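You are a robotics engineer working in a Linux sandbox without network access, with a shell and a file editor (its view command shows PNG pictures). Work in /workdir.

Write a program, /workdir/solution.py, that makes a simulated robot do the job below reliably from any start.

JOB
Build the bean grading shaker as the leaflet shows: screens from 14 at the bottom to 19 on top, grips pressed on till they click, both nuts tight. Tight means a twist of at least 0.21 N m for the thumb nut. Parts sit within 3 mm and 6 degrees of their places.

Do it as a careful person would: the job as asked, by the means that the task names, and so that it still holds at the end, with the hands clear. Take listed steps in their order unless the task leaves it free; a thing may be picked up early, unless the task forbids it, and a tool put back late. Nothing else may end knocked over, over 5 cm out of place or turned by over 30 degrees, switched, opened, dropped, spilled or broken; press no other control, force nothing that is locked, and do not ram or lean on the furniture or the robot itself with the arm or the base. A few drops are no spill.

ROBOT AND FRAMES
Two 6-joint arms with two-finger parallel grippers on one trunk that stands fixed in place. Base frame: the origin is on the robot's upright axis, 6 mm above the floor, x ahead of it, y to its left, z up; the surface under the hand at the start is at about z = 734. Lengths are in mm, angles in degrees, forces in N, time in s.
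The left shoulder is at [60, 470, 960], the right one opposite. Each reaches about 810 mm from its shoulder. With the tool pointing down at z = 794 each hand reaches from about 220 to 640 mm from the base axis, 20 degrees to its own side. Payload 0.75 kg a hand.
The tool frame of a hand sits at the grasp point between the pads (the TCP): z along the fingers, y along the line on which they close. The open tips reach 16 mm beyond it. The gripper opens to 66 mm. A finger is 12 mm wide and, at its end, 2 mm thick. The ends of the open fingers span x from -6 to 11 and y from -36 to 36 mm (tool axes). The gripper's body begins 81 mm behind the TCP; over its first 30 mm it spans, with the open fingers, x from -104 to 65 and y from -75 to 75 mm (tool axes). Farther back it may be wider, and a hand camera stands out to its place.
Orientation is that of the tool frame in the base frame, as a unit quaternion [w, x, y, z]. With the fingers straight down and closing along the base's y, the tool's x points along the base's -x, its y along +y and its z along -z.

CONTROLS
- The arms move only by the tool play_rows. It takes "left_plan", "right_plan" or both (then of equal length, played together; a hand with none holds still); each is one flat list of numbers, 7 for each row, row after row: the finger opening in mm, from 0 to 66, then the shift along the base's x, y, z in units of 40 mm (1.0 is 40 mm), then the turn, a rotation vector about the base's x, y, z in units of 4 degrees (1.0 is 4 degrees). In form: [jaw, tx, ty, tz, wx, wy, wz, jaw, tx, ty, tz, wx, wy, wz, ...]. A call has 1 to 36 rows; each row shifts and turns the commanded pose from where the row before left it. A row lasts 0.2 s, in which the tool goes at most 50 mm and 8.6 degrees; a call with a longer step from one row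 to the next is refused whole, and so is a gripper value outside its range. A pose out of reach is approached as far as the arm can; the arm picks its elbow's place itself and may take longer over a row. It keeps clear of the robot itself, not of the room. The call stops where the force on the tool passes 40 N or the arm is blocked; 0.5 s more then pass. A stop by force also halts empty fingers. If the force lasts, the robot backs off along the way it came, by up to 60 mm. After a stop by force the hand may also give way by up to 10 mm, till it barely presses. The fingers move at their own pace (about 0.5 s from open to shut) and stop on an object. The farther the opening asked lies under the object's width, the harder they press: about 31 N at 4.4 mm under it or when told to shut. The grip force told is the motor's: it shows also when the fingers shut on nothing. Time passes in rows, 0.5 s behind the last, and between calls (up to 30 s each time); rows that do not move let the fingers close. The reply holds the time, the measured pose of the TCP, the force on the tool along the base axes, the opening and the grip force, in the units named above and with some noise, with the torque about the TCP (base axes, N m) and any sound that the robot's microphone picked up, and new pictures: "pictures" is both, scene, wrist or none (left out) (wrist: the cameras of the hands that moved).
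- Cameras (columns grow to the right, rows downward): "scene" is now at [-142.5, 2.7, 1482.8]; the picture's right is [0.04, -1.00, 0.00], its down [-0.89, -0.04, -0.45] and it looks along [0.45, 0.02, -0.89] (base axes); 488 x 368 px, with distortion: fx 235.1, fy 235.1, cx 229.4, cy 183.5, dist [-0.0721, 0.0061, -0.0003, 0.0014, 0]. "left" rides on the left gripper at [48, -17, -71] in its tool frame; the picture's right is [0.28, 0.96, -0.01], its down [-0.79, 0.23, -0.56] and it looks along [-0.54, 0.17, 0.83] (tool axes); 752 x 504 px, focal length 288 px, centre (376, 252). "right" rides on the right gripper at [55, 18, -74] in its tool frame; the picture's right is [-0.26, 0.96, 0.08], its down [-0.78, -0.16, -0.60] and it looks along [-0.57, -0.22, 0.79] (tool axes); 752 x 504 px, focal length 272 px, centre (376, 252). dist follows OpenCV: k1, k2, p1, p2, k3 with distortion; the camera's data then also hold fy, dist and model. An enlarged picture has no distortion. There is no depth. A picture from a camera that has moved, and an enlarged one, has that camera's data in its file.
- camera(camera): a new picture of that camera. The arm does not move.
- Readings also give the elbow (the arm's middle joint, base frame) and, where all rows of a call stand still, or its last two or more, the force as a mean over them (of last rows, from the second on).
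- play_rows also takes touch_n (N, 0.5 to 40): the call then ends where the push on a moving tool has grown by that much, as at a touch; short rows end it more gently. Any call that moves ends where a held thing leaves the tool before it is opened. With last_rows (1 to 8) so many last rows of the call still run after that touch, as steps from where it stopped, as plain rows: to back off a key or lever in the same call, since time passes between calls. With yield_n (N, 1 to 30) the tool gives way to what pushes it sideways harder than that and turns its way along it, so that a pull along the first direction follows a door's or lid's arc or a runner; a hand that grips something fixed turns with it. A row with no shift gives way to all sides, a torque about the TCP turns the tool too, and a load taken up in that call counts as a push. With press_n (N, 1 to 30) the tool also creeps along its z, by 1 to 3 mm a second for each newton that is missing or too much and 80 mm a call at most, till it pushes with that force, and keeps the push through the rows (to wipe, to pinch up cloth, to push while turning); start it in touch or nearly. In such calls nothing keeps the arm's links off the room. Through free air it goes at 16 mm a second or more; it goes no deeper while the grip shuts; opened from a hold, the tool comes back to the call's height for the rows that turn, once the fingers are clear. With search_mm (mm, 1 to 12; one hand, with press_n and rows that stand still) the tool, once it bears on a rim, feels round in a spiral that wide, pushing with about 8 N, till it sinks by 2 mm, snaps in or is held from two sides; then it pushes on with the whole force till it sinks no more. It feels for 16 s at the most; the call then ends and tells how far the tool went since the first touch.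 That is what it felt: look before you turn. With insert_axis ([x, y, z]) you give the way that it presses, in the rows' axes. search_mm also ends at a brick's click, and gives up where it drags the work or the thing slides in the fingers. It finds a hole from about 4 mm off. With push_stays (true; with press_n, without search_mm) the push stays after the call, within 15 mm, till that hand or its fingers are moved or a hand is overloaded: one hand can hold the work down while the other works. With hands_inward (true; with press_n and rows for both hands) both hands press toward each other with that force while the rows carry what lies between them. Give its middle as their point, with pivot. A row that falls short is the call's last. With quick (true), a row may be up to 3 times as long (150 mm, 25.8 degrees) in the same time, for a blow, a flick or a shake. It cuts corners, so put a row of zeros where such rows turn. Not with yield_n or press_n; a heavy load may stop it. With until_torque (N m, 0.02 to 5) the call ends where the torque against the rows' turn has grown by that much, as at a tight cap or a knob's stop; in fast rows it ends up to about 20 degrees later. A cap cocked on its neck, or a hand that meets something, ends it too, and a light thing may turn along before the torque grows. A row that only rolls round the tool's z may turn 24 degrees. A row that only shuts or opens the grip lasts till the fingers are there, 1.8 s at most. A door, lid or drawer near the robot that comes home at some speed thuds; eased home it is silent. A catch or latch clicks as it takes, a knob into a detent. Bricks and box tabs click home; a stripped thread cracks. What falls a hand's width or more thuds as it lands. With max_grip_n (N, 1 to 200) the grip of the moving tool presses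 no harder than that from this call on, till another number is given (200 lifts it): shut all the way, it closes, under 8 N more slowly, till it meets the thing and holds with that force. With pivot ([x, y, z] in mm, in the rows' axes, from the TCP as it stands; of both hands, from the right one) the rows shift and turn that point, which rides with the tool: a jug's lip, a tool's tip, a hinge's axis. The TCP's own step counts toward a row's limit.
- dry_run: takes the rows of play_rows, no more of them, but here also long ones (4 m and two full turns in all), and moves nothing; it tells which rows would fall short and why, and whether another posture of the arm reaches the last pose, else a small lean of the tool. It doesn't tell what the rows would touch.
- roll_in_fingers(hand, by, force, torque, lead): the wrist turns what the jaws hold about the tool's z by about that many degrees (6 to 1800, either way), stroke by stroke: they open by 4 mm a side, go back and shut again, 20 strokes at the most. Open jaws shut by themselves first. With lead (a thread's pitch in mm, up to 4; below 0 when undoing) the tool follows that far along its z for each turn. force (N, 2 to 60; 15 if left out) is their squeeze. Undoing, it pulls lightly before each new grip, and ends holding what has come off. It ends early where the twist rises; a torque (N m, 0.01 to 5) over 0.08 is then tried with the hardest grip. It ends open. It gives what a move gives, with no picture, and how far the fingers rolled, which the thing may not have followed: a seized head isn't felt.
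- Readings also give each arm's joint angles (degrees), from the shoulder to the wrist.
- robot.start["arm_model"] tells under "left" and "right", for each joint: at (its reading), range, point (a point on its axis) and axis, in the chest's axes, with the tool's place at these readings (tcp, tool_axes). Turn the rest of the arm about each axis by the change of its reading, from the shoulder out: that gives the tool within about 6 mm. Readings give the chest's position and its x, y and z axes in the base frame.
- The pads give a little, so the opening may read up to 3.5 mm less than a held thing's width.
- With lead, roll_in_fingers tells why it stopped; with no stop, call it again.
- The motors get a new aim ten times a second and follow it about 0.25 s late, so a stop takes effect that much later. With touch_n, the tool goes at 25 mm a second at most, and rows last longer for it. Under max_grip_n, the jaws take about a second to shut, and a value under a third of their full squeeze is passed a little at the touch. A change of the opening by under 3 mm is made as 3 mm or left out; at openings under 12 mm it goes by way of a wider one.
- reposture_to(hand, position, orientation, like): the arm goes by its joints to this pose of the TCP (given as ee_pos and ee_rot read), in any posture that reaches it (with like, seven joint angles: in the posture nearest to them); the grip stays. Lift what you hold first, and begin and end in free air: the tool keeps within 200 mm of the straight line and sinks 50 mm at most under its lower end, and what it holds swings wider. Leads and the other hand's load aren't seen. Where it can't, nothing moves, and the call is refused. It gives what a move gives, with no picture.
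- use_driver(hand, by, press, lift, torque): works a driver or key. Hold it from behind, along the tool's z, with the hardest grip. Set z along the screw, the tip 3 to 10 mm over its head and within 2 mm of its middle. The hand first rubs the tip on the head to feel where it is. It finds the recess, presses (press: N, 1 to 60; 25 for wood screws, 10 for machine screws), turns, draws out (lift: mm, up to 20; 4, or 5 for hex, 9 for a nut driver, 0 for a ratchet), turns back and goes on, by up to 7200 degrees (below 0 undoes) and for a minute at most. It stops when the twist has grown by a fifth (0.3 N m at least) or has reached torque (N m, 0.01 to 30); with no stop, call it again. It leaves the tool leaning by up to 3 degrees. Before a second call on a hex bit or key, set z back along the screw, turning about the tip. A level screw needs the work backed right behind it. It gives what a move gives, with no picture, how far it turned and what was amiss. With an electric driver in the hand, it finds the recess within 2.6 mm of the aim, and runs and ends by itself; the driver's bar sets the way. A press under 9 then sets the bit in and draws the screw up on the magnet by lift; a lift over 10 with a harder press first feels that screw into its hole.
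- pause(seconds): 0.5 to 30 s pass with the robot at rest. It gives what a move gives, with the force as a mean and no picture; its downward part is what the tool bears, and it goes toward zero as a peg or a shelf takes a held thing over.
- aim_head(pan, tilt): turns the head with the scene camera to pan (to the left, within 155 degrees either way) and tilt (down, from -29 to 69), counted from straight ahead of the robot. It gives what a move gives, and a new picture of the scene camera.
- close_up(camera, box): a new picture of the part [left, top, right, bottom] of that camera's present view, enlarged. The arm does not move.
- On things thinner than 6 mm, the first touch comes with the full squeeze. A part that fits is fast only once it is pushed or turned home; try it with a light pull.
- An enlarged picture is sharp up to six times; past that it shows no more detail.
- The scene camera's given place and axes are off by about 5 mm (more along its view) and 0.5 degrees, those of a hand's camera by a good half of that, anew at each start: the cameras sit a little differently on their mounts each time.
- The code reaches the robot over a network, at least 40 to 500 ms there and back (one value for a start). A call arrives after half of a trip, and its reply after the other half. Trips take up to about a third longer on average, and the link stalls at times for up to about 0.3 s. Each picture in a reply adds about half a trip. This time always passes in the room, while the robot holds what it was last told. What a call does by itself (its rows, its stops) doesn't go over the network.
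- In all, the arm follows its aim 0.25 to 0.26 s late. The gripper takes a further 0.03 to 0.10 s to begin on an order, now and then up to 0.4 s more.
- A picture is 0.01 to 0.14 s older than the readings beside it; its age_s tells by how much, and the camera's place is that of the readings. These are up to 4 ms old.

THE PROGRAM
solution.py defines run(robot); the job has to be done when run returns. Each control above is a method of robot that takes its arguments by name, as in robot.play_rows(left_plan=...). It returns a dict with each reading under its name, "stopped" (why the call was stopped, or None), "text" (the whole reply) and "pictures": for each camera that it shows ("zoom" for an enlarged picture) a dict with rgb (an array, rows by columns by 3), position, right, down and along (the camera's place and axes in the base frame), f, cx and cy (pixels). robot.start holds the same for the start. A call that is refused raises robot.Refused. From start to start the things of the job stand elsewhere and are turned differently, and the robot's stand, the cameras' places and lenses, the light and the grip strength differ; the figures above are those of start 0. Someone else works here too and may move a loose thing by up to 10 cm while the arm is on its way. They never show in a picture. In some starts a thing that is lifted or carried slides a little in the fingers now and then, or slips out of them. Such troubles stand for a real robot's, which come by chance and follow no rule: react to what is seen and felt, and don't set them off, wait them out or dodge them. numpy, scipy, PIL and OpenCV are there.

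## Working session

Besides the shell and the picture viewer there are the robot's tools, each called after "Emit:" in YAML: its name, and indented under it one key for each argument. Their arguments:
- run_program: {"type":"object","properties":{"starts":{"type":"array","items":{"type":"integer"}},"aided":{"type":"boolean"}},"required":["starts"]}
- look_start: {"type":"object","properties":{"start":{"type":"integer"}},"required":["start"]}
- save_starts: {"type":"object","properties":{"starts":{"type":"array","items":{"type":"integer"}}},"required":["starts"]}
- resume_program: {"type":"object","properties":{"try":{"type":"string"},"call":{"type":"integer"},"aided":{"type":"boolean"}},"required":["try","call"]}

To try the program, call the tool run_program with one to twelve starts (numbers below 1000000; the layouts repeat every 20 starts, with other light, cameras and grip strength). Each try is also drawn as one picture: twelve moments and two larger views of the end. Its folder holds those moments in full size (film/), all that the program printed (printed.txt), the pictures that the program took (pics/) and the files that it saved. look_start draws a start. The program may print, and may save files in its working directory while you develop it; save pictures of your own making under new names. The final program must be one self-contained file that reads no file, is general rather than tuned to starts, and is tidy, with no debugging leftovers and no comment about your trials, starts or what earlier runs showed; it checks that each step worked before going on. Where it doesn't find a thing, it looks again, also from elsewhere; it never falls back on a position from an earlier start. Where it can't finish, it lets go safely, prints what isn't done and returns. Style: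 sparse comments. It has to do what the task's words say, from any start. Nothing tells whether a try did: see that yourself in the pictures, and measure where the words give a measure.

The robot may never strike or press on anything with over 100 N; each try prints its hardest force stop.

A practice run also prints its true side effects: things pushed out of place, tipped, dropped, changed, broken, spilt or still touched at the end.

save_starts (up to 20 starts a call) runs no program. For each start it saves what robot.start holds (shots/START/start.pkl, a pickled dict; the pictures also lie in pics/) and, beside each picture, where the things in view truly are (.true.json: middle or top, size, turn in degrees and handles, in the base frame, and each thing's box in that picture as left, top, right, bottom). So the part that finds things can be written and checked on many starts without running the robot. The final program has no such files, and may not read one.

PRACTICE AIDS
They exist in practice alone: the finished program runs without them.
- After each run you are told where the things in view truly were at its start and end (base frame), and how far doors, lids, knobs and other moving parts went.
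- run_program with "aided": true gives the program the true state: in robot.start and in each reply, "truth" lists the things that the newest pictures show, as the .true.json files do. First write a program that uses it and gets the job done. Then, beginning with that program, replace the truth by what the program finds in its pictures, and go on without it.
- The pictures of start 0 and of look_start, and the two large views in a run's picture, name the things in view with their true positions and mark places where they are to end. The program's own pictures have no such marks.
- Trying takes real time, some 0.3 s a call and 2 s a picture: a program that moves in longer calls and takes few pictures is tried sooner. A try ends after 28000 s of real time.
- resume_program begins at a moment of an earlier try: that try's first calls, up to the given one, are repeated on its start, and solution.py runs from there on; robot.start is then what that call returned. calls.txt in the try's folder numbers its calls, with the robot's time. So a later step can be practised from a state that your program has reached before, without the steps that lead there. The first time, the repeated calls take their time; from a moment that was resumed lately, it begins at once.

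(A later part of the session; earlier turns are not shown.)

```bash
cd /workdir && cat src/a_kin.py src/b_vision.py
```

```text
"""Builds the bean grading shaker: grips, pan, screens 14 to 19, lid, clamp bar, buffers and thumb nuts."""
from contextlib import suppress
from functools import cached_property
from itertools import product

import cv2
import numpy as np
from scipy.ndimage import binary_erosion, binary_opening
from scipy.sparse.csgraph import dijkstra
from scipy.spatial import ConvexHull, KDTree
from scipy.spatial.distance import cdist
from scipy.spatial.transform import Rotation

X, Y, Z = np.eye(3)
rad, deg = np.radians, np.degrees
norm, inv = np.linalg.norm, np.linalg.inv


def unit(v):
    v = np.asarray(v, float)
    return v / np.maximum(norm(v, axis=-1, keepdims=True), 1e-12)


def rot(vec):
    return Rotation.from_rotvec(vec).as_matrix()


def rotvec(R):
    return Rotation.from_matrix(R[:3, :3]).as_rotvec()


def pose(p=(0, 0, 0), R=None):
    T = np.eye(4)
    T[:3, 3] = p
    if R is not None:
        T[:3, :3] = R
    return T


def apply(T, P):
    return np.asarray(P, float) @ T[:3, :3].T + T[:3, 3]


def rz(a):
    c, s = np.cos(a), np.sin(a)
    return np.array([[c, -s, 0], [s, c, 0], [0, 0, 1]])


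def ry(a):
    c, s = np.cos(a), np.sin(a)
    return np.array([[c, 0, s], [0, 1, 0], [-s, 0, c]])


DOWN = ry(np.pi)


def wrap(a):
    return (a + np.pi) % (2 * np.pi) - np.pi


def blend(A, B, t):
    return pose(A[:3, 3] + t * (B[:3, 3] - A[:3, 3]), rot(t * rotvec(B[:3, :3] @ A[:3, :3].T)) @ A[:3, :3])


def gap(A, B):
    """Distance in mm and angle in degrees between two poses."""
    return norm(A[:3, 3] - B[:3, 3]), deg(norm(rotvec(A[:3, :3] @ B[:3, :3].T)))


def shifted(T, d):
    return pose(T[:3, 3] + d, T[:3, :3])


UPPER, FORE, HAND, CRANK = 305.85, 300.0, 199.85, rad(11.227)
Q_MIN, Q_MAX = rad([-110, -80, 24, -130, 12, -175]), rad([110, 72, 160, 130, 126, 175])
SHOULDER = {'left': np.array([60., 470, 960]), 'right': np.array([60., -470, 960])}


def chain(side, q):
    """Elbow, wrist, tool pose and joint axes for six joint angles."""
    A = rz(q[0])
    B = A @ ry(q[1] + q[2])
    C = B @ rz(q[3]) @ ry(q[4])
    elbow = SHOULDER[side] + UPPER * (A @ ry(q[1] + CRANK))[:, 2]
    wrist = elbow + FORE * B[:, 2]
    axes = np.array([Z, A[:, 1], A[:, 1], B[:, 2], C[:, 1], C[:, 2]])
    return elbow, wrist, pose(wrist + HAND * C[:, 2], C @ rz(q[5])), axes


def forward(side, q):
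    return chain(side, q)[2]


def jacobian(side, q):
    elbow, wrist, T, axes = chain(side, q)
    points = np.array([SHOULDER[side], SHOULDER[side], elbow, wrist, wrist, wrist])
    return np.vstack([np.cross(axes, T[:3, 3] - points).T, axes.T])


def carry(frame, about):
    """Turns a small world motion about one pose's origin into a motion in another pose's axes."""
    R, d = frame[:3, :3].T, frame[:3, 3] - about[:3, 3]
    return np.block([[R, R @ np.cross(np.eye(3), d).T], [0 * R, R]])


def allowed(q, margin):
    return bool(np.all((q > Q_MIN + rad(margin)) & (q < Q_MAX - rad(margin))))


def inverse(side, T, margin=0.0):
    """Joint angles with the elbow up and the wrist unflipped; with a margin, None where they are out of range."""
    w = T[:3, 3] - HAND * T[:3, 2] - SHOULDER[side]
    bend = np.arccos(np.clip((w @ w - UPPER ** 2 - FORE ** 2) / (2 * UPPER * FORE), -1, 1))
    q0 = np.arctan2(w[1], w[0])
    q1 = np.arctan2(np.hypot(w[0], w[1]), w[2]) - np.arctan2(FORE * np.sin(bend), UPPER + FORE * np.cos(bend)) - CRANK
    q2 = bend + CRANK
    M = (rz(q0) @ ry(q1 + q2)).T @ T[:3, :3]
    q = np.array([q0, q1, q2, np.arctan2(M[1, 2], M[0, 2]), np.arccos(np.clip(M[2, 2], -1, 1)),
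                  np.arctan2(M[2, 1], -M[2, 0])])
    return q if margin is None or allowed(q, margin) else None

# ---------------------------------------------------------------- shapes and edge fitting

def along(a, b, step):
    n = max(1, int(norm(b - a) / step))
    t = (np.arange(n)[:, None] + .5) / n
    return a + t * (b - a), np.tile(unit(b - a), (n, 1))


class Lathe:
    """A solid of revolution; profile rows are (radius, height, makes a visible crease)."""

    def __init__(self, profile, x=0.0):
        self.profile = np.array(profile, float)
        self.at = np.array([x, 0, 0.])
        r, z = self.profile[:, :2].T
        self.middle = self.at + Z * (z.min() + z.max()) / 2
        self.reach = np.hypot(r.max(), np.ptp(z) / 2)

    def edges(self, eye, step):
        out = []
        e = eye - self.at
        for r, z, crease in self.profile:
            if crease:
                a = np.linspace(0, 2 * np.pi, max(10, int(2 * np.pi * r / step)), endpoint=False)
                c, s = np.cos(a), np.sin(a)
                out.append((self.at + np.c_[r * c, r * s, z + 0 * a], np.c_[-s, c, 0 * a]))
        for (r0, z0, _), (r1, z1, _) in zip(self.profile, self.profile[1:]):
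            if z1 - z0 < .3 * step:
                continue
            c = (r0 + (r1 - r0) / (z1 - z0) * (e[2] - z0)) / max(np.hypot(e[0], e[1]), 1e-6)
            for sign in (-1, 1) if abs(c) < .97 else ():
                a = np.arctan2(e[1], e[0]) + sign * np.arccos(c)
                u = np.array([np.cos(a), np.sin(a), 0])
                out.append(along(self.at + r0 * u + z0 * Z, self.at + r1 * u + z1 * Z, step))
        return out

    def blocks(self, P, D, grow):
        P = P - self.at
        hit = np.zeros(len(P), bool)
        least = .5 / norm(D, axis=1)
        with np.errstate(all='ignore'):
            for (r0, z0, _), (r1, z1, _) in zip(self.profile, self.profile[1:]):
                if z0 == z1:
                    t = (z0 - P[:, 2]) / D[:, 2]
                    r = norm(P[:, :2] + t[:, None] * D[:, :2], axis=1)
                    hit |= (t > least) & (t < 1) & (r > min(r0, r1)) & (r < max(r0, r1))
                    continue
                k = (r1 - r0) / (z1 - z0)
                r = r0 + k * (P[:, 2] - z0) + np.sign(z1 - z0) * grow
                a = D[:, 0] ** 2 + D[:, 1] ** 2 - (k * D[:, 2]) ** 2
                b = P[:, 0] * D[:, 0] + P[:, 1] * D[:, 1] - r * k * D[:, 2]
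                root = np.sqrt(b * b - a * (P[:, 0] ** 2 + P[:, 1] ** 2 - r * r))
                for t in ((-b - root) / a, (-b + root) / a):
                    z = P[:, 2] + t * D[:, 2]
                    hit |= (t > least) & (t < 1) & (z > min(z0, z1)) & (z < max(z0, z1))
        return hit

    def cloud(self, step):
        out = [np.zeros((0, 3))]
        for a, b in zip(self.profile, self.profile[1:]):
            if b[1] > a[1]:
                for r, z in np.linspace(a[:2], b[:2], 2 + int((b[1] - a[1]) / step))[int(a[1] > 0):]:
                    t = np.linspace(0, 2 * np.pi, max(6, int(2 * np.pi * r / step)), endpoint=False)
                    out.append(self.at + np.c_[r * np.cos(t), r * np.sin(t), z + 0 * t])
        return np.vstack(out)


class Hull:
    """A convex solid; lines are its visible edges as pairs of corner numbers."""

    def __init__(self, corners, lines=()):
        self.corners = np.array(corners, float)
        self.lines = lines
        self.planes = np.unique(ConvexHull(self.corners).equations.round(5), axis=0)
        self.middle = (self.corners.min(0) + self.corners.max(0)) / 2
        self.reach = norm(self.corners - self.middle, axis=1).max()

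    def edges(self, eye, step):
        return [along(self.corners[i], self.corners[j], step) for i, j in self.lines]

    def distance(self, P):
        return (P @ self.planes[:, :3].T + self.planes[:, 3]).max(1)

    def blocks(self, P, D, grow):
        if self.distance(P[:1] + D[:1])[0] < 8:
            return np.zeros(len(P), bool)
        d = P @ self.planes[:, :3].T + self.planes[:, 3] - grow
        v = D @ self.planes[:, :3].T + 1e-12
        t = -d / v
        return np.where(v < 0, t, 0).max(1).clip(0) < np.where(v > 0, t, 1).min(1).clip(None, 1)

    def cloud(self, step):
        return np.vstack([self.corners] + [P for P, _ in self.edges(None, step)])


BOX_LINES = [(i, i + k) for i in range(8) for k in (1, 2, 4) if not i & k]


def box(xs, ys, zs, lines=()):
    return Hull([(x, y, z) for x in xs for y in ys for z in zs], lines)


class Frame:
    def __init__(self, T, parent=None, shapes=(), name=''):
        self.local, self.parent, self.shapes, self.name = T, parent, shapes, name

    @property
    def T(self):
        return self.local if self.parent is None else self.parent.T @ self.local

    @T.setter
    def T(self, T):
        self.local = T if self.parent is None else inv(self.parent.T) @ T

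    @property
    def p(self):
        return self.T[:3, 3].copy()

    def attach(self, parent):
        T = self.T
        self.parent = parent
        self.T = T

    def rides_on(self, other):
        return self is other or (self.parent is not None and self.parent.rides_on(other))


class View(Frame):
    """A picture, fixed to the frame of its camera."""

    def __init__(self, picture, camera, blockers=()):
        super().__init__(np.eye(4), camera)
        self.blockers = blockers
        self.rgb = np.ascontiguousarray(picture['rgb'])
        self.smooth = cv2.GaussianBlur(self.rgb.astype(np.float32), (0, 0), .7)
        self.f = float(picture['f'])
        self.centre = np.array([picture['cx'] - .5, picture['cy'] - .5], np.float32)
        self.size = np.array(self.rgb.shape[1::-1])

    def freeze(self):
        """Keeps the picture where it was taken when the robot moves on."""
        self.attach(None)
        self.blockers = [Frame(inv(self.T) @ b.T, self, b.shapes) for b in self.blockers]
        return self

    def pixels(self, C):
        return self.f * C[..., :2] / np.maximum(C[..., 2:], 1) + self.centre

    def project(self, P):
        return self.pixels(apply(inv(self.T), P))

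    def inside(self, uv, border=3):
        return np.all((uv > border) & (uv < self.size - 1 - border), axis=-1)

    def on_level(self, uv, z):
        d = (np.asarray(uv, float) - self.centre) / self.f
        d = np.concatenate([d, np.ones_like(d[..., :1])], -1) @ self.T[:3, :3].T
        return self.p + d * ((z - self.p[2]) / d[..., 2:])

    def colours(self, uv):
        uv = np.asarray(uv, np.float32)
        flat = uv.reshape(-1, uv.shape[-2], 2)
        out = cv2.remap(self.smooth, flat, None, cv2.INTER_LINEAR, borderMode=cv2.BORDER_REPLICATE)
        return out.reshape(*uv.shape[:-1], 3)

    @cached_property
    def edge_map(self):
        """How far each pixel is from an edge, for eight edge directions."""
        root = np.sqrt(self.smooth + 12) * 22
        gx, gy = cv2.Sobel(root, -1, 1, 0) / 8, cv2.Sobel(root, -1, 0, 1) / 8
        best = np.argmax(gx * gx + gy * gy, 2)[..., None]
        gx, gy = np.take_along_axis(gx, best, 2)[..., 0], np.take_along_axis(gy, best, 2)[..., 0]
        low = max(1.5, 2.5 * np.median(np.hypot(gx, gy)))
        edge = cv2.Canny((gx * 50).astype(np.int16), (gy * 50).astype(np.int16), 50 * low, 90 * low, None, True) > 0
        angle = np.arctan2(gy, gx)
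        masks = [edge & (np.abs(np.sin(angle - k * np.pi / 8)) < .33) for k in range(8)]
        return np.array([cv2.distanceTransform((~m).astype(np.uint8), cv2.DIST_L2, 3) for m in masks], np.float16)

    def nearness(self, uv, normal, spread):
        way = np.round(np.arctan2(normal[:, 1], normal[:, 0]) * 8 / np.pi).astype(int) % 8
        u, v = (uv[..., 0] + .5).astype(np.int32), (uv[..., 1] + .5).astype(np.int32)
        uc, vc = u.clip(0, self.size[0] - 1), v.clip(0, self.size[1] - 1)
        distance = self.edge_map[way, vc, uc].astype(np.float32)
        return np.where((u == uc) & (v == vc), 1 / (1 + (distance / spread) ** 2), .35)


def unhidden(view, P, bodies):
    eye = view.p
    ok = view.inside(view.project(P)) & ((P - eye) @ view.T[:3, 2] > 15)
    for body in dict.fromkeys([*bodies, *view.blockers]) if ok.any() else ():
        back = inv(body.T)
        Q = apply(back, P)
        D = apply(back, eye) - Q
        for s in body.shapes:
            t = (np.sum((s.middle - Q) * D, 1) / np.sum(D * D, 1)).clip(0, 1)
            near = np.flatnonzero(ok & (norm(Q + t[:, None] * D - s.middle, axis=1) < s.reach + 1))
            if len(near):
                ok[near] = ~s.blocks(Q[near], D[near], -.03)
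    return ok


def outline(view, body, others, spacing):
    """The body's unhidden edge points in the world, with their pixels and normals in the picture."""
    T = body.T
    e = apply(inv(T), view.p)
    lines = [line for s in body.shapes for line in s.edges(e, max(.6, spacing * norm(e - s.middle) / view.f))]
    P = apply(T, np.vstack([a for a, _ in lines]))
    ok = unhidden(view, P, [body, *others])
    P, tangent = P[ok], np.vstack([b for _, b in lines])[ok] @ T[:3, :3].T
    uv = view.project(P)
    return P, uv, unit((view.project(P + .1 * tangent) - uv)[:, ::-1] * [1, -1])


def edge_candidates(view, uv, normal, reach, keep=5):
    """Offsets along each normal at which the colour changes, and how clearly."""
    s = np.arange(-reach - 1.5, reach + 1.6, .5)
    line = uv[:, None] + s[:, None] * normal[:, None]
    side = (normal[:, ::-1] * [1, -1])[:, None]
    c = sum(view.colours(line + k * side) for k in (-1.3, 0, 1.3)) / 3
    g = norm(c[:, 2:] - c[:, :-2], axis=2)
    clear = g * np.sqrt(130 / (c[:, 1:-1].mean(2) + 20))
    lo, mid, hi = g[:, :-2], g[:, 1:-1], g[:, 2:]
    peak = (mid > lo) & (mid >= hi)
    offset = s[2:-2] + .25 * (lo - hi) / np.minimum(lo - 2 * mid + hi, -1e-6) * peak
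    strength = np.where(peak, (clear[:, 1:-1] - 2.5).clip(0), 0)
    best = np.argsort(-strength, 1)[:, :keep]
    strength = np.take_along_axis(strength, best, 1)
    return np.take_along_axis(offset, best, 1), strength / (strength + 6)


class Free:
    """A frame that a fit may move, with its spread in mm and degrees along the axes of `about`."""

    def __init__(self, frame, mm, degrees, about=None):
        self.frame, self.first = frame, frame.local
        self.offset = np.eye(4) if about is None else inv(frame.T) @ about
        self.sigma = np.r_[np.ones(3) * mm, rad(np.ones(3) * degrees)] + 1e-6
        self.x = np.zeros(6)

    def set(self, x):
        self.x = x
        self.frame.local = self.first @ self.offset @ pose(x[:3], rot(x[3:])) @ inv(self.offset)

    def sign(self, view, body):
        return int(body.rides_on(self.frame)) - int(view.rides_on(self.frame))

    def slopes(self, P, g):
        A = self.frame.T @ self.offset
        R = A[:3, :3] @ rot(-self.x[3:])
        return np.c_[g @ R, np.cross(P - A[:3, 3], g) @ R]


def fit(pairs, frees, others, reaches=(6, 2.5), spacing=4):
    """Moves the free frames till the bodies' edges lie on the pictures' edges; returns their covariance."""
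    prior = 1 / np.concatenate([f.sigma for f in frees]) ** 2
    H = np.diag(prior)
    for reach in reaches:
        seen = []
        for view, body in pairs:
            P, uv, n = outline(view, body, others, spacing)
            if len(P):
                offset, strength = edge_candidates(view, uv, n, reach)
                strength /= 1 + len(P) * (.04 * view.f / norm(P.mean(0) - view.p)) ** 2
                seen.append((view, body, apply(inv(body.T), P), n, np.sum(uv * n, 1)[:, None] + offset, strength))
        for width in np.geomspace(reach * .6, max(.5, reach * .2), 5):
            x = np.concatenate([f.x for f in frees])
            H, b = np.diag(prior), -prior * x
            for view, body, local, n, targets, strength in seen:
                P, V = apply(body.T, local), view.T
                C = apply(inv(V), P)
                miss = targets - np.sum(view.pixels(C) * n, 1)[:, None]
                weight = strength / (1 + (miss / width) ** 2 / 2) ** 2
                pick = np.argmax(weight, 1)[:, None]
                miss, weight = np.take_along_axis(miss, pick, 1)[:, 0], np.take_along_axis(weight, pick, 1)[:, 0]
                depth = np.maximum(C[:, 2:], 10)
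                g = (np.c_[n, -np.sum(n * C[:, :2] / depth, 1)] * view.f / depth) @ V[:3, :3].T
                signs = [f.sign(view, body) for f in frees]
                columns = np.flatnonzero(np.repeat(signs, 6))
                if len(columns):
                    J = np.hstack([s * f.slopes(P, g) for s, f in zip(signs, frees) if s])
                    H[np.ix_(columns, columns)] += J.T @ (J * weight[:, None])
                    b[columns] += J.T @ (weight * miss)
            for f, part in zip(frees, (x + np.linalg.solve(H, b)).reshape(-1, 6)):
                f.set(part)
    return np.linalg.inv(H)


def support(pairs, others, within=1.3):
    """The share of the expected edge points that the pictures confirm, and their number."""
    good = []
    for view, body in pairs:
        P, uv, n = outline(view, body, others, 3)
        if len(P):
            offset, strength = edge_candidates(view, uv, n, within + 1, 2)
            good.append(((np.abs(offset) < within) & (strength > .2)).any(1))
    good = np.concatenate(good) if good else np.zeros(0)
    return (good.mean() if len(good) else 0.0), len(good)


def search(pairs, free, others, tries=3000, points=260, seed=0):
    """A coarse search over one frame's whole spread, by annealed sampling."""
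    rng = np.random.default_rng(seed)
    free.set(np.zeros(6))
    A = free.frame.T @ free.offset
    groups = {}
    for view, body in pairs:
        if free.sign(view, body):
            P, _, n = outline(view, body, others, 4)
            groups.setdefault((view, free.sign(view, body)), []).append(np.c_[apply(inv(A), P), n])
    groups = {key: np.vstack(rows) for key, rows in groups.items()}
    total = sum(len(rows) for rows in groups.values())
    if total < 8:
        return 0.0
    groups = {key: rows[rng.random(len(rows)) < points / total].astype(np.float32) for key, rows in groups.items()}
    total = sum(len(rows) for rows in groups.values())
    x = rng.normal(size=(tries, 6)) * free.sigma
    x[0] = 0
    for spread in (10, 7, 5, 3.5, 2.5, 1.8, 1.5):
        R = rot(x[:, 3:])
        score = np.zeros(len(x))
        for (view, sign), rows in groups.items():
            M = inv(view.T) @ A
            turn = R if sign > 0 else R.transpose(0, 2, 1)
            move = x[:, :3] if sign > 0 else -np.einsum('kij,kj->ki', turn, x[:, :3])
            C = rows[:, :3] @ (M[:3, :3] @ turn).transpose(0, 2, 1).astype(np.float32)
            C += apply(M, move)[:, None].astype(np.float32)
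            score += view.nearness(view.pixels(C), rows[:, 3:], spread).sum(1) / total
        score -= .002 * np.sum((x / free.sigma) ** 2, 1)
        order = np.argsort(-score)
        best, top = x[order[0]], score[order[0]]
        elite = x[order[:tries // 40]]
        a, b, c = rng.integers(len(elite), size=(3, tries // 2))
        x = elite[a] + (elite[b] - elite[c]) * rng.uniform(0, .6, (len(a), 1))
        x = np.vstack([elite, x + rng.normal(size=x.shape) * free.sigma * .012 * spread])
    free.set(best)
    return top
```

```bash
cd /workdir && cat exp/dev.py exp/trace.py exp/full.py; cat mk.sh; cat exp/bar.py; cat exp/sum.sh; cat /tmp/mm.py; ls runs | tail -30; ls exp
```

```text
import pickle,time,traceback,copy,os
np.set_printoptions(precision=2,suppress=True,linewidth=190)
def draw(view,bodies,others,k=2,spacing=4):
    im=cv2.resize(view.rgb[...,::-1],None,fx=k,fy=k,interpolation=cv2.INTER_CUBIC)
    for b in bodies:
        P,uv,n=outline(view,b,others,spacing)
        for u in uv: cv2.circle(im,tuple(int(v) for v in ((u+.5)*k-.5)*16),12,(255,0,255),-1,cv2.LINE_AA,4)
    return im
def extra(r):
    return [l for l in r['text'].split('\n') if not l.startswith(('left_','right_','chest','head pan','time','left joints','right joints'))]
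def f1(v,n=1): return '['+' '.join(f'{x:.{n}f}' for x in np.ravel(v))+']'

import builtins
LOG=open('log.txt','w'); BRIEF=[]
def log(*a): builtins.print(*a,file=LOG,flush=True)
def f1(v,n=1): return ('['+' '.join(f'{x:.{n}f}' for x in np.ravel(v))+']').replace('-0.0 ','0 ').replace('0.0 ','0 ') if n!=1 else '['+' '.join('0' if abs(x)<.05 else f'{x:.1f}' for x in np.ravel(v))+']'
TRUTH=[]; LIMIT=11000
def true(name,p):
    ts=sorted([t for t in TRUTH if name in t['name']],key=lambda t:norm(np.array(t['centre'])-p))
    return f"{f1(ts[0]['centre'],0)} yaw {ts[0]['yaw']} tilt {ts[0]['tilt']}" if ts else '?'
class Spy:
    def __init__(s,r,n=0): s.r=r; s.n=n; s.start=r.start; s.Refused=r.Refused; s.t=0; s.pics=0
    def __getattr__(s,k):
        if k.startswith('__'): raise AttributeError(k)
        def f(**kw):
            if time.time()-T00>LIMIT: raise SystemExit('dev time limit')
            try: out=getattr(s.r,k)(**kw)
            except s.Refused as e: log('REFUSED',k,e); raise
            s.n+=1; s.t=out.get('time',s.t); s.pics+=len(out.get('pictures',()))
            if out.get('truth') and out.get('pictures'): TRUTH[:]=out['truth']
            e=[l for l in extra(out) if not l.startswith(('Picture','picture','done','Done','ok','stops so far'))] if k not in('camera','close_up') else []
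            if e and 'torque grew' not in e[0] or len(e)>1: log(f'#{s.n} NOTE {k}',[x[:170] for x in e],*([[out.get(a+b) for b in ('_gripper_width','_ee_pos')] for a in SHOULDER if a+'_plan' in kw] if out['stopped'] else []))
            return out
        return f
J=[None]; T00=time.time(); VIEWS=[]
def wrap_(cls,name,after=None,before=None):
    old=getattr(cls,name)
    def new(self,*a,**k):
        if before: before(self,*a,**k)
        out=old(self,*a,**k)
        if after: after(self,out,*a,**k)
        return out
    setattr(cls,name,new)
def stamp(): return f'#{J[0].robot.n}'
def rel(A,B): return f1(B[:3,3]-A[:3,3])+f1(deg(rotvec(B[:3,:3]@A[:3,:3].T)))
def t_init(s,*a):
    Exception.__init__(s,*a); 'torque grew' in str(a[0]) or log(stamp(),'TROUBLE',str(a[0])[:70],'<'+'<'.join([f.name for f in traceback.extract_stack()[::-1] if f.name not in('new','t_init')][:5]))
Trouble.__init__=t_init
def gc0(c):
    import sys
    if sys.exc_info()[1] and not isinstance(sys.exc_info()[1],Trouble): log('TROUBLE ERROR',traceback.format_exc())
wrap_(Job,'get_clear',None,gc0)
wrap_(Cell,'__init__',None,lambda c,r:(J.__setitem__(0,c),setattr(c,'robot',r)))
wrap_(Cell,'hand_view',lambda c,v,*a,**k:VIEWS.append(v)); wrap_(Cell,'enlarge',lambda c,v,*a,**k:VIEWS.append(v))
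PRE={}
def at_seat(c,part):
    seats=[s for s in c.seats if s.name==part.name and norm((s.p-part.p)[:2])<30]
    return ['SEAT',f1(part.p-seats[0].p),f1(deg(part.T[:2,2]))] if seats else []
def dump(c,part,arm=None):
    ims=[cv2.resize(draw(v,c.parts,c.parts,1,6),(int(v.size[0]*504/v.size[1]),504)) for v in VIEWS]
    if not ims: return
    cv2.imwrite(f'o{c.robot.n:04d}.jpg',np.hstack(ims),[1,90])
    pickle.dump(dict(scale=c.scale,pre=PRE,parts=[(p.kind,p.name,p.colour,p.T) for p in c.parts],i=c.parts.index(part),links=[(l.T,[s.corners for s in l.shapes]) for l in c.links],side=arm and arm.side,q=arm and arm.q,
        views=[(cv2.imencode('.png',v.rgb)[1],v.f,v.centre,v.T) for v in VIEWS]),open(f'o{c.robot.n:04d}.pkl','wb'))
def m0(c,arm,part,*a,**k): VIEWS.clear(); PRE.update(tool=arm.tool.T,part=part.local,base=c.base.T,world=[(p.kind,p.name,p.colour,p.T) for p in c.parts])
def m1(c,out,arm,part,*a,**k):
    P0=PRE['part'] if part.parent is None else part.parent.T@PRE['part']
    log(stamp(),f'see {out:.2f} tool',rel(PRE['tool'],arm.tool.T),'part',rel(P0,part.T),'base',f1((c.base.p-PRE['base'][:3,3])[:2]),*at_seat(c,part),true('nut',part.middle) if part.kind=='nut' and TRUTH else '')
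    if out<.9 or len(VIEWS)>1: dump(c,part,arm)
wrap_(Cell,'measure',m1,m0)
def si1(c,out,part,seat):
    log(stamp(),'SITS',out,*at_seat(c,part),[round(support([(v,part)],c.parts,1.8)[0],2).item() for v in VIEWS if support([(v,part)],c.parts,1.8)[1]],true('',part.middle)); dump(c,part)
wrap_(Job,'sits',si1,lambda *a:VIEWS.clear())
wrap_(Cell,'overview',lambda c,v:PRE.update(ov=None) or OV.__setitem__(0,v)); OV=[None]
def r1(c,out,*a):
    new=[(p.name,f1(p.p,0),round(deg(np.arccos(p.T[2,2].clip(-1,1))))) for p in c.parts if p not in RV]; gone=[p.name for p in RV if p not in c.parts]; VIEWS.clear()
    if new or gone or norm(c.base.p-PRE['b'])>1:
        log(stamp(),'REVIEW gone',gone,'new',new,'base',f1(c.base.p-PRE['b'])); cv2.imwrite(f'r{c.robot.n:04d}.jpg',draw(OV[0],c.parts,c.parts,1,5),[1,92])
RV=[]
wrap_(Cell,'review',r1,lambda c,v:RV.__setitem__(slice(None),c.parts))
wrap_(Cell,'follow_base',lambda c,o,v:log(stamp(),'  base',f1(c.base.p-PRE['b']),'%.2f'%support([(v,p) for p in c.shaker()],c.parts,1.8)[0]),lambda c,v:PRE.update(b=c.base.p))
def shear():
    g=lambda n:np.array([t['centre'] for t in TRUTH if n in t['name']] or [[np.nan]*3])[0]
    return f1((g('lid')-g('bar'))[:2],0)+'~'+f1(J[0].seats[9].offset(J[0].seats[9].part)[:2])
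wrap_(Arm,'stroke',lambda a,o,ax,ps,j,w:log(stamp(),' stroke',len(ps),'wary' if w else 'TEST',f1(o[0]),'%.2f'%o[1],shear()))
wrap_(Planner,'nudging',lambda c,o,*a:log(stamp(),'NOTE nudge',shear(),o[0] and (o[0].side[0],lean_of(o[1]),f1(o[2][:2]))))
wrap_(Job,'straighten',lambda c,o:log(stamp(),'NOTE straight',o,shear()))
def f_after(a,out,path,pace=25,free=True,push=0,**k):
    if not free: log(stamp(),' push',push,'miss',rel(a.place(path[-1]),a.tool.T),'F',f1(a.force,0),f't6 {a.moment@a.tool.T[:3,2]/a.tool.T[2,2]:.2f}','w',a.width)
wrap_(Arm,'follow',f_after)
def s0(a,*x,**k): PRE['n']=a.robot.n
def s1(a,out,T,within=1,*x,**k):
    if within<1.3 and a.robot.n>PRE['n']: log(stamp(),' settle',a.robot.n-PRE['n'],rel(T,a.tool.T),'q',f1(deg(a.q),0),f'b {abs(deg(a.bias)).max():.1f}')
wrap_(Arm,'settle',s1,s0)
wrap_(Arm,'grip',lambda a,o,w,*k: w==0 and log(stamp(),' shut',a.width,a.reply[a.side+'_finger_force']))
def lean_of(G): return f'{deg(np.arccos(-G[2,2]))*np.sign(-G[2,0]):.0f}'
wrap_(Job,'pick',None,lambda c,a,p,G,*x:log(stamp(),'PICK',f1(p.p[:2],0),a.side[0],lean_of(G)+'aside'*bool(p.radius<20 and abs(inv(G)[1,3])>5)))
wrap_(Planner,'sweep',lambda c,o,*a:log(stamp(),'SWEEP',o[0].side[0],lean_of(o[1]),len(o[2])))
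def save(c,seat):
    log(stamp(),'STEP',c.seats.index(seat),seat.name,f'(t{c.robot.t:.0f} w{time.time()-T00:.0f} mem {__import__("resource").getrusage(0).ru_maxrss>>10} base {f1(c.base.p[:2])})')
    v=c.first[0]
    pickle.dump(dict(n=c.robot.n,scale=c.scale,parts=[(p.kind,p.name,p.colour,p.T,p.parent is not None) for p in c.parts],seats=[c.parts.index(s.part) if s.part else -1 for s in c.seats],head=c.head.T,whole=dict(c.whole),clutter=(c.clutter,c.uneven),
        first=(cv2.imencode('.jpg',v.rgb,[1,97])[1],v.f,v.centre,c.first[1]),
        arms=[dict(aim=a.aim,error=a.error,jaw=a.jaw,bias=a.bias,mount=a.mount,reply={k:v for k,v in a.reply.items() if k!='pictures'},sightings=[(q,v.T,C) for q,v,C in a.sightings]) for a in c.arms],start=dict(c.robot.start)),open(f'step{c.seats.index(seat)}.pkl','wb'))
wrap_(Job,'mount',None,save)
def restore(robot,path):
    d=pickle.load(open(path,'rb'))
    class Fake:
        start=d['start']; Refused=KeyError
        def reposture_to(s,**k): return s.start
    c=Job(Fake()); c.robot=Spy(robot or Fake(),d['n']); c.robot.start=d['start']; c.scale=d['scale']; c.head=Frame(d['head']); c.whole=d['whole']; c.clutter,c.uneven=d['clutter']
    c.parts=[Part(k,n,col,c.scale,T) for k,n,col,T,_ in d['parts']]; c.base=[p for p in c.parts if p.kind=='base'][0]; c.seats=seats_on(c.base)
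    if 'first' in d:
        im,f,ce,pl=d['first']; c.first=(View(dict(rgb=cv2.imdecode(im,1),f=f,cx=ce[0]+.5,cy=ce[1]+.5),c.head),pl)
    for s,i in zip(c.seats,d['seats']):
        if i>=0: s.part=c.parts[i]; s.part.attach(c.base); s.done=True
    for a,e in zip(c.arms,d['arms']):
        a.robot=c.robot; a.aim,a.error,a.jaw,a.bias=e['aim'],e['error'],e['jaw'],e['bias']; a.sightings=[(q,Frame(T),C) for q,T,C in e['sightings']]; a.calibrate(); a.read(e['reply'])
    return c
def sv1(c,out):
    log(stamp(),'SURVEY',len(c.parts),f'scale {c.scale:.4f}',[len(a.sightings) for a in c.arms]); cv2.imwrite('survey.jpg',draw(c.first[0],c.parts,c.parts,1,5),[1,92])
wrap_(Job,'survey',sv1)

def sway():
    c=J[0]; view,first=c.enlarge(c.seats[10].p,170),c.base.T
    fit([(view,s.part) for s in c.seats[10:13]],[c.base.sliding(3,0)],c.parts); p=c.base.p; c.base.T=first; VIEWS.pop()
    return p[:2]
SW=[]
def g0(a,w,sq=200):
    names=[f.name for f in traceback.extract_stack()]
    if 'screw' not in names or not SWAY: return
    if sq==7: SW[:]=[sway()]
    else: SW.append(sway())
    if w: log(stamp(),' sway',f1(SW[1]-SW[0]),f1(SW[2]-SW[0]))
wrap_(Arm,'grip',None,g0); SWAY=False
wrap_(Job,'tow',lambda c,o,a,s,G,sh:log(stamp(),'NOTE towed',f1(c.base.p)),lambda c,a,s,G,sh:log(stamp(),'NOTE tow',a.side,f1(c.base.p),f1(sh)))
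wrap_(Job,'lay_aside',None,lambda c,p,a,G,T:log(stamp(),'NOTE aside',p.name,f1(T[:2,3],0)))
_run=run
def run(robot):
    _run(Spy(robot)); c=J[0]
    log(stamp(),'END',sum(bool(s.part) for s in c.seats),f'(t{c.robot.t:.0f} w{time.time()-T00:.0f})')
    if c.base: cv2.imwrite('end.jpg',c.enlarge(c.base.middle,330).rgb[...,::-1])
cat src/*.py exp/dev.py exp/trace.py exp/$1.py > solution.py && python3 -m py_compile solution.py
import re,sys,glob
step=sys.argv[1]
for d in sorted(glob.glob('runs/028_*/log.txt')+glob.glob('runs/03*_*/log.txt')):
    L=open(d).read().split('\n'); on=False; out=[]; prev=''
    for l in L:
        if ' STEP ' in l: on=l.split()[2] in step.split(',')
        if on and ' STEP ' in l: out.append('||')
        if not on: continue
        m=re.search(r'SEAT \[(.*?)\] \[(.*?)\]',l)
        if 'SITS True' in l: on=False
        if m and ' see ' in l and ' push ' in prev: out.append(f'({m[1]}|{m[2]})')
        if 'TROUBLE' in l: out.append('T')
        if 'SWEEP' in l: on=False
        prev=l
    print(d[5:16],*out)
for d in "$@"; do echo "== $d"; grep -E "STEP|TROUBLE|PICK|NOTE|REFUSED|REVIEW|SITS False|SWEEP|SURVEY|END|Error" $d/log.txt | grep -v "heard: snap" | sed -E 's/^(#[0-9]+) STEP ([0-9]+).*/|\2\1/; s/^#[0-9]+ PICK \[[^]]*\] //; s/NOTE play_rows //' | cut -c1-120 | uniq | head -70 | tr '\n' ' '; echo; done
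import cv2,glob,numpy as np,os,pickle,sys
m=pickle.load(open('/tmp/m60.pkl','rb'))
ims=[]
for k in map(int,sys.argv[1:]):
    z=cv2.imread(m[k]); h=cv2.imread(m[k-1]); z=cv2.resize(z,(int(z.shape[1]*504/z.shape[0]),504))
    im=np.hstack([z[130:430],h[60:360]]); cv2.putText(im,str(k),(3,14),0,.5,(255,0,0),2); ims.append(im)
cv2.imwrite('/tmp/m.jpg',np.vstack(ims))
028_start37
028_start38
028_start39
028_start40
028_start41
028_start42
028_start46
028_start49
028_start54
029_start49
030_start33
030_start36
030_start37
030_start38
030_start39
030_start49
031_start32
031_start33
031_start38
031_start43
031_start44
031_start45
032_start32
033_start32
034_start60
034_start61
034_start62
034_start67
034_start68
034_start71
ba
bar.py
dbg.py
dev.py
e1.py
e10.py
e11.py
e12.py
e2.py
e20.py
e21.py
e3.py
e4.py
e5.py
e6.py
e7.py
e8.py
e9.py
ed.py
full.py
geo0.py
h0.py
mont.py
nut.py
nut2.py
nut3.py
nut4.py
off.py
plan_all.sh
plot.py
pr.sh
sum.sh
t1.py
t10.py
t11.py
t12.py
t13.py
t14.py
t15.py
t16.py
t17.py
t18.py
t19.py
t2.py
t20.py
t21.py
t22.py
t23.py
t24.py
t25.py
t26.py
t27.py
t28.py
t29.py
t3.py
t30.py
t31.py
t32.py
t33.py
t34.py
t35.py
t36.py
t4.py
t5.py
t6.py
t7.py
t8.py
t9.py
trace.py
truth
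```

```bash
cd /workdir && python3 /tmp/mm.py 929 933 938 947 && sed -n 925,950p runs/034_start60/calls.txt | cut -c1-260; python3 exp/bar.py 10 | cut -c1-420
```

```text
925 1129.1 s play_rows
926 1130.1 s play_rows
927 1131.3 s play_rows
928 1131.4 s camera
929 1131.5 s close_up
930 1133.2 s play_rows
931 1134.4 s play_rows
932 1134.4 s camera
933 1134.6 s close_up
934 1136.2 s play_rows
935 1137.4 s play_rows
936 1138.8 s play_rows
937 1138.9 s camera
938 1139.0 s close_up
939 1141.2 s play_rows
940 1143.4 s play_rows
941 1145.0 s play_rows
942 1149.6 s play_rows
943 1150.5 s reposture_to
944 1153.5 s play_rows
945 1153.5 s camera
946 1154.1 s camera
947 1154.2 s close_up
948 1156.7 s play_rows
949 1158.4 s play_rows
950 1160.0 s play_rows
028_start27
028_start33 || (-0.3 0.7 28.0|-0.1 0.4) (-0.4 0.7 28.1|-0.4 0.5) (0.5 0.2 1.9|0.2 1.9) (0.4 0.8 0.2|-0.1 0.5)
028_start36
028_start37
028_start38
028_start39
028_start40
028_start41
028_start42
028_start46 || (1.5 0.5 2.8|-0.8 -2.2) (0.8 -0.3 -0.3|-0.1 0.3)
028_start49 || (0.3 1.0 22.4|0 -0.2) (0.1 0.4 0.1|0 0.2)
028_start54 || (1.1 -0.8 1.2|-1.0 0.6)
030_start33
030_start36 || (0.6 -1.0 -0.3|0.2 -0.3)
030_start37 || (0.2 -0.4 20.2|-0.3 5.2) (0.4 1.0 0.1|0.3 -0.1)
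030_start38 || (-0.2 0.1 13.8|0.1 0) (-0.1 -0.1 0.2|0.4 0.1)
030_start39 || (0.5 -0.8 23.8|0 2.4) (0.8 -0.9 22.5|0.3 3.8) (0.3 -0.1 0.2|0.1 0.3)
030_start49 || (0.1 -0.7 13.0|0.4 0.3) (-0.2 -0.3 0.2|-0.1 0.1)
031_start32 || (0.7 0 21.8|-0.1 0.2) (0.3 0.1 7.1|-0.6 0.8) (1.3 0.4 0|0.4 0)
031_start33 || (-0.1 -0.3 1.5|0.2 0)
031_start38 || (0.6 -1.1 0.3|0.5 0.2)
031_start43 || (-0.1 -0.9 41.2|-0.7 -0.4) (-1.1 -0.2 40.9|-0.7 -0.5) (0.9 -0.3 35.6|-1.5 -5.1) (-1.6 -0.5 41.4|-0.3 0.2) (2.2 -0.9 27.5|-0.5 0.1) (2.0 -1.0 27.4|-0.4 0) (0.9 0.9 0.4|0.1 -0.2)
031_start44 || (-0.2 -0.1 41.6|-0.1 1.0) (-1.5 1.3 42.0|-0.2 1.0) (0.5 0.3 36.1|-0.7 -3.9) (0.7 0.2 35.0|-1.0 -4.5) (2.0 0.4 27.7|-0.1 1.4) (2.0 0.4 27.6|-0.4 1.5) (1.8 0.4 27.8|-0.2 1.4) (2.1 0.4 27.7|-0.7 1.3) (3.0 1.7 42.0|-0.4 1.3) T T T (0.9 -1.3 33.5|-2.1 7.3) (0.9 -1.1 23.8|-0.4 7.0) (0.8 -1.0 1.9|-0.7 0.5)
031_start45 || (-0.1 -0.2 0.3|-0.1 0.1)
032_start32
033_start32
```

View /tmp/m.jpg

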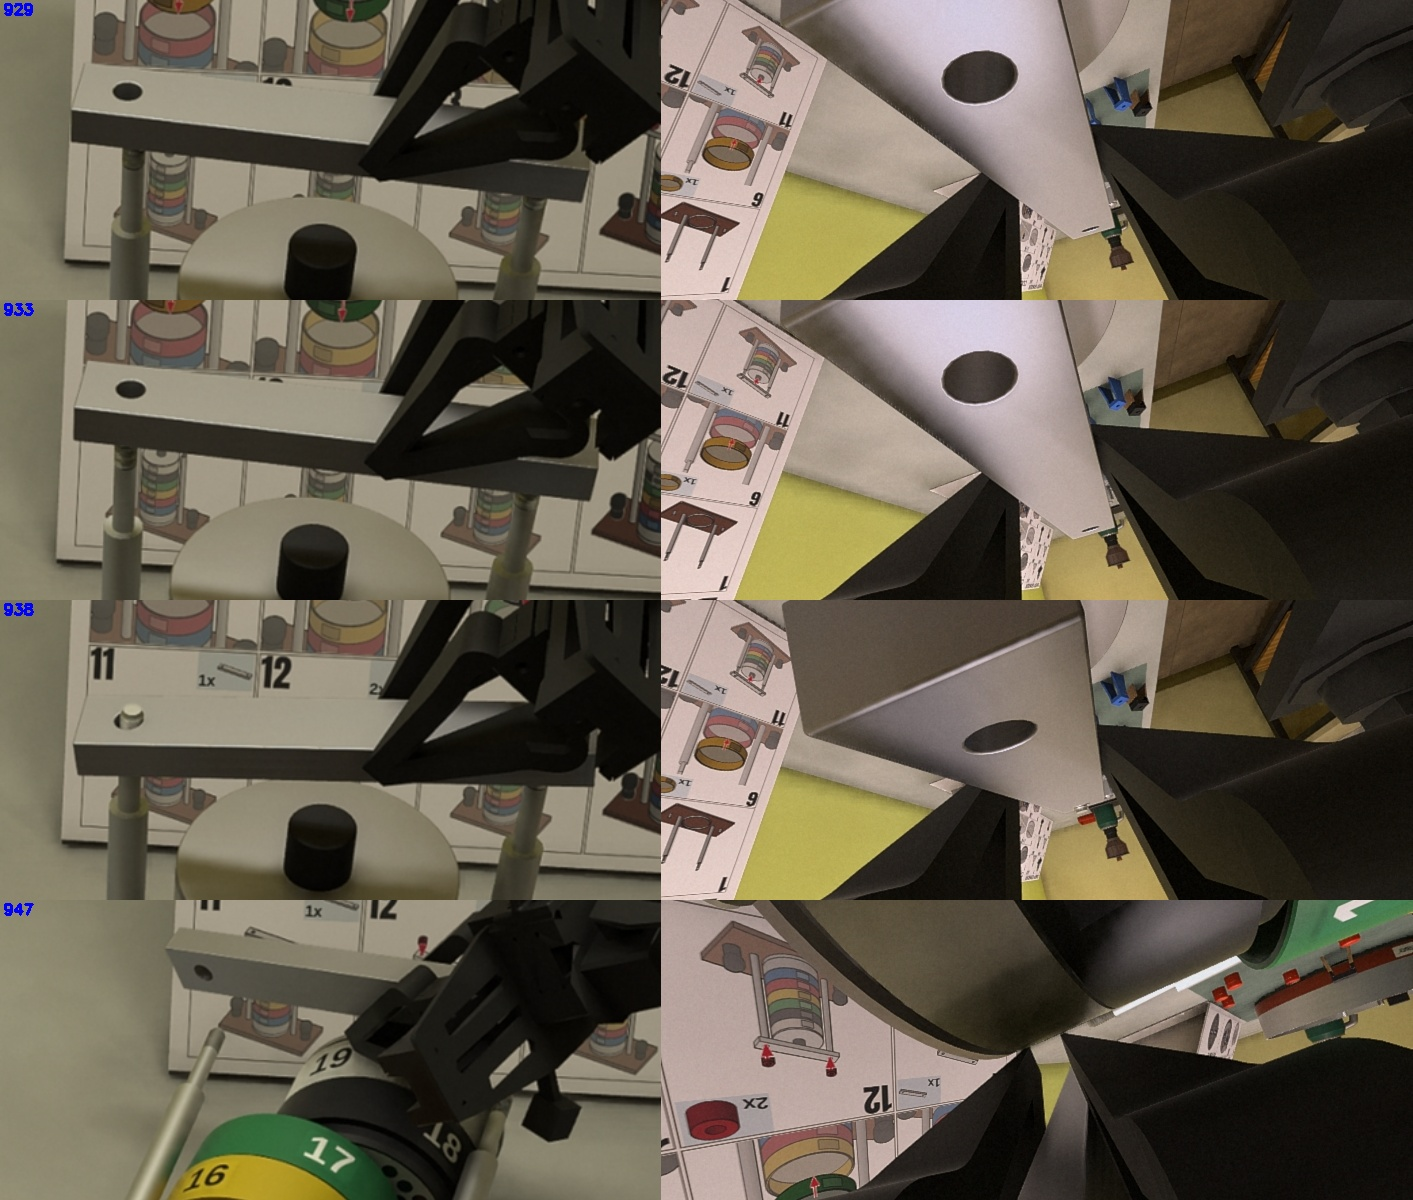

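```bash
cd /workdir && cat exp/t10.py; cat exp/t34.py; cat exp/plan_all.sh; cat exp/ed.py; cat exp/e12.py; cat exp/e20.py
```

```text
exec(open('exp/off.py').read())
class Fake:
    Refused=KeyError
    def __init__(s,log): s.start=log[0][1]; s.log=log
    def reposture_to(s,**k): return s.start
def world(st):
    if st in (26,34):
        d=pickle.load(open(f'runs/022_start{st}/step0.pkl','rb')); c=Planner(Fake([(0,d['start'])])); c.scale=d['scale']; c.clutter,c.uneven=d['clutter']
        c.parts=[Part(k,n,col,c.scale,T) for k,n,col,T,_ in d['parts']]; c.base=[p for p in c.parts if p.kind=='base'][0]; c.seats=seats_on(c.base)
        for a in c.arms: put(a,a.home)
        return c
    log=pickle.load(open(glob.glob(f'runs/00[78]_start{st}/log.pkl')[0],'rb'))
    c=Planner(Fake(log)); s,ps,vs,C=pickle.load(open(f'exp/ba/ba{st}.pkl','rb'))
    c.scale=s; c.parts=[Part(k,n,col,s,T) for k,n,col,T in ps]; c.base=[p for p in c.parts if p.kind=='base'][0]; c.seats=seats_on(c.base)
    c.sides=[]
    for row in vs[1:]:
        pic,T=row[:2]; a=c.arms[int(abs(pic['f']-c.robot.start['pictures']['left']['f'])>.01)]; a.tool.T=T@inv(a.mount); c.sides.append(View(pic,a.camera,[a.tool,*a.fingers]).freeze())
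    c.ov=View(vs[0][0],Frame(vs[0][1])); c.head=c.ov.parent; c.clutter,c.uneven=clutter(c.ov,c.parts,c.sides)
    for a in c.arms: put(a,pose([330,470*a.sign,1080],rz(rad(-65*a.sign))@DOWN))
    return c
def put(a,T):
    a.q=a.solve(T,-5); a.tool.T=T; a.forearm.T=forearm_pose(T,a.q)
if __name__=='__main__':
  for st in [int(a) for a in sys.argv[1:]] or STS:
    c=world(st); out=[]; t0=time.time(); tr=0
    for seat in c.seats:
        part=min([p for p in c.parts if p.name==seat.name and p.parent is None],key=lambda p:p.p[1]*np.sign(seat.local[0,3]))
        cost,a,G=c.plan(part,seat)
        if cost>5:
            r=c.relay(part,seat,min(cost,30)-2.5)
            if r:
                out.append(f'[{cost:.0f} {r[0].side[0]}>{r[2][0,3]:.0f},{r[2][1,3]:.0f}]'); part.T=r[2]; cost,a,G=c.plan(part,seat)
        if a is None: out.append(f'{part.kind[:3]}:NONE')
        else:
            _,yaw=c.placing(a,part,G,seat); park=a.tool.T; t1=time.time(); n=''
            lean=deg(np.arccos(-G[2,2]))*np.sign(-G[2,0]); qs=a.solve(shifted(seat.over(seat.depth,yaw)@G,0))
            try:
                a.jaw=a.width=part.width+PLAY; T=shifted(part.T@G,HOVER*Z); n+=str(len(c.route(a,a.solve(T)))); put(a,T)
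                part.T=T@inv(G); part.attach(a.tool); a.held=part; a.jaw=a.width=part.width
                T=shifted(seat.over(0,yaw)@G,seat.approach(part)[0]); n+=str(len(c.route(a,a.solve(T))))
            except Trouble: n+='X'; print('ROUTE',st,n,f1(part.p,0),f1(deg(a.q),0),f1(deg(a.solve(T)),0),[f1(clearance(a,q,a.jaw,c.obstacles(a),a.held and (a.held.local,a.held.hull),TABLE+25),0) for q in (a.q,a.solve(T))])
            a.held=None; put(a,park); tr+=time.time()-t1
            out.append(f'{part.kind[:2]}:{a.side[0]}{lean:+.0f} {cost:.1f} e{deg(qs[2]):.0f} {n}')
        part.attach(c.base); part.T=seat.T; seat.part=part
    lid=c.seats[9]; nn=''
    for ang in range(0,360,45):
        lid.part.T=shifted(lid.T,3*rz(rad(ang))@X); a,T,side=c.nudging(lid.part,lid)
        nn+=' -' if a is None else f' {a.side[0]}{deg(np.arccos(np.clip(side@rz(rad(ang))@X,-1,1))):.0f}'
    out.append('N'+nn)
    print(st,' | '.join(out),f'{time.time()-t0-tr:.0f}s {tr:.0f}s',len(c.clutter),flush=True)
import glob,sys,os
os.chdir('/tmp')
for f in sorted(glob.glob('/workdir/src/*.py'))+['/workdir/exp/dev.py']: exec(compile(open(f).read(),f,'exec'))
src=open('/workdir/exp/trace.py').read()
exec(src[src.index('class Spy'):src.index('J=[None]')]+src[src.index('def restore'):src.index('def sv1')]); T00=time.time()
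def pickcost(c,part): return min(c.picking(a,part,G)[0] for (_,G),a in product(holds(part),c.arms))
if __name__=='__main__':
  rng=np.random.default_rng(int(sys.argv[1])); 
  ds=sorted(glob.glob('/workdir/runs/0[23][058]_start*/step12.pkl'))[int(sys.argv[1])::2]
  for d in ds:
    for k in (0,1,0,1,0,1,3,4,5,6,7,8,9,10,11,12,13,14):
        f=d.replace('step12',f'step{k}')
        if not os.path.exists(f): continue
        c=restore(None,f); seat=c.seats[k]
        found=[p for p in c.parts if p.name==seat.name and p.parent is None]
        if not found: continue
        part=c.loose(seat); T=part.T; m=part.middle
        for _ in range(300):
            a=rng.uniform(0,7); part.T=pose(m+rz(a)@X*rng.uniform(40,100),rz(rad(rng.uniform(-60,60))))@pose(-m)@T
            P=apply(part.T,part.points)
            if min(p.footing(P).min() for p in c.parts if p is not part)>10 and cdist(P[::5,:2],c.uneven[:,:2]).min()>10 and part.middle[0]<700 and part.middle[0]>280 and min(norm(part.middle[:2]-s[:2]) for s in SHOULDER.values())<730: break
        else: continue
        cost=pickcost(c,part); out=''
        if cost>30:
            all_=c.parts; fix=[]
            for o in all_:
                if o is not part and o.parent is None and norm(o.middle-part.middle)<260:
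                    c.parts=[p for p in all_ if not p.rides_on(o)]
                    if pickcost(c,part)<12: fix.append(o.name)
            c.parts=[part]; out=f'{f1(part.middle[:2],0)} axis {deg(np.arctan2(*part.T[1::-1,2])):.0f} alone {pickcost(c,part):.1f} fix {fix}'
        print(d[-14:-11],k,part.kind,f'{cost:.0f}',out,flush=True)
export OPENBLAS_NUM_THREADS=1
(python3 exp/t10.py 20 21 2 3 4 5 7 8 9 26 34 > /tmp/a.txt 2>&1 &  python3 exp/t10.py 10 11 12 13 15 16 17 18 19 > /tmp/b.txt 2>&1; wait); cat /tmp/a.txt /tmp/b.txt | sed -E 's/ e[0-9]+ [0-9]+//g; s/ \| / /g; s/[a-z]{2}:[lr][-+][0-9]+ [0-3]\.[0-9] /. /g' | tail -30
def sub(path,*pairs):
    s=open(path).read()
    for a,b in zip(pairs[::2],pairs[1::2]):
        assert s.count(a)==1,(path,a,s.count(a))
        s=s.replace(a,b)
    open(path,'w').write(s)
def between(path,a,b,new):
    s=open(path).read(); i=s.index(a); j=s.index(b,i) if b else len(s)
    open(path,'w').write(s[:i]+new+s[j:])
def run(robot):
    c=restore(robot,'/workdir/runs/025_start35/step14.pkl')
    c.straighten()
    c.mount(c.seats[14]); c.straighten()
    log(stamp(),'END',f'(t{c.robot.t:.0f} w{time.time()-T00:.0f})')
    cv2.imwrite('end.jpg',c.enlarge(c.base.middle,330).rgb[...,::-1])
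def run(robot):
    c=restore(robot,'/workdir/runs/031_start32/step14.pkl')
    for a in c.arms: a.read(robot.start); a.aim=None
    seat=c.seats[14]; nut=[p for p in c.parts if p.kind=='nut' and p.parent is None][0]
    nut.attach(c.base); nut.T=seat.over(1.7); nut.turned=1300; seat.part=nut; seat.caught=True
    wrap_(Cell,'measure',lambda c,o,a,p,*x,**k:p.kind=='buffer' and print(o,at_seat(c,p),true('buffer',p.middle),true('nut',p.middle)))
    c.mount(seat)
    cv2.imwrite('end.jpg',c.enlarge(c.base.middle,330).rgb[...,::-1])
```

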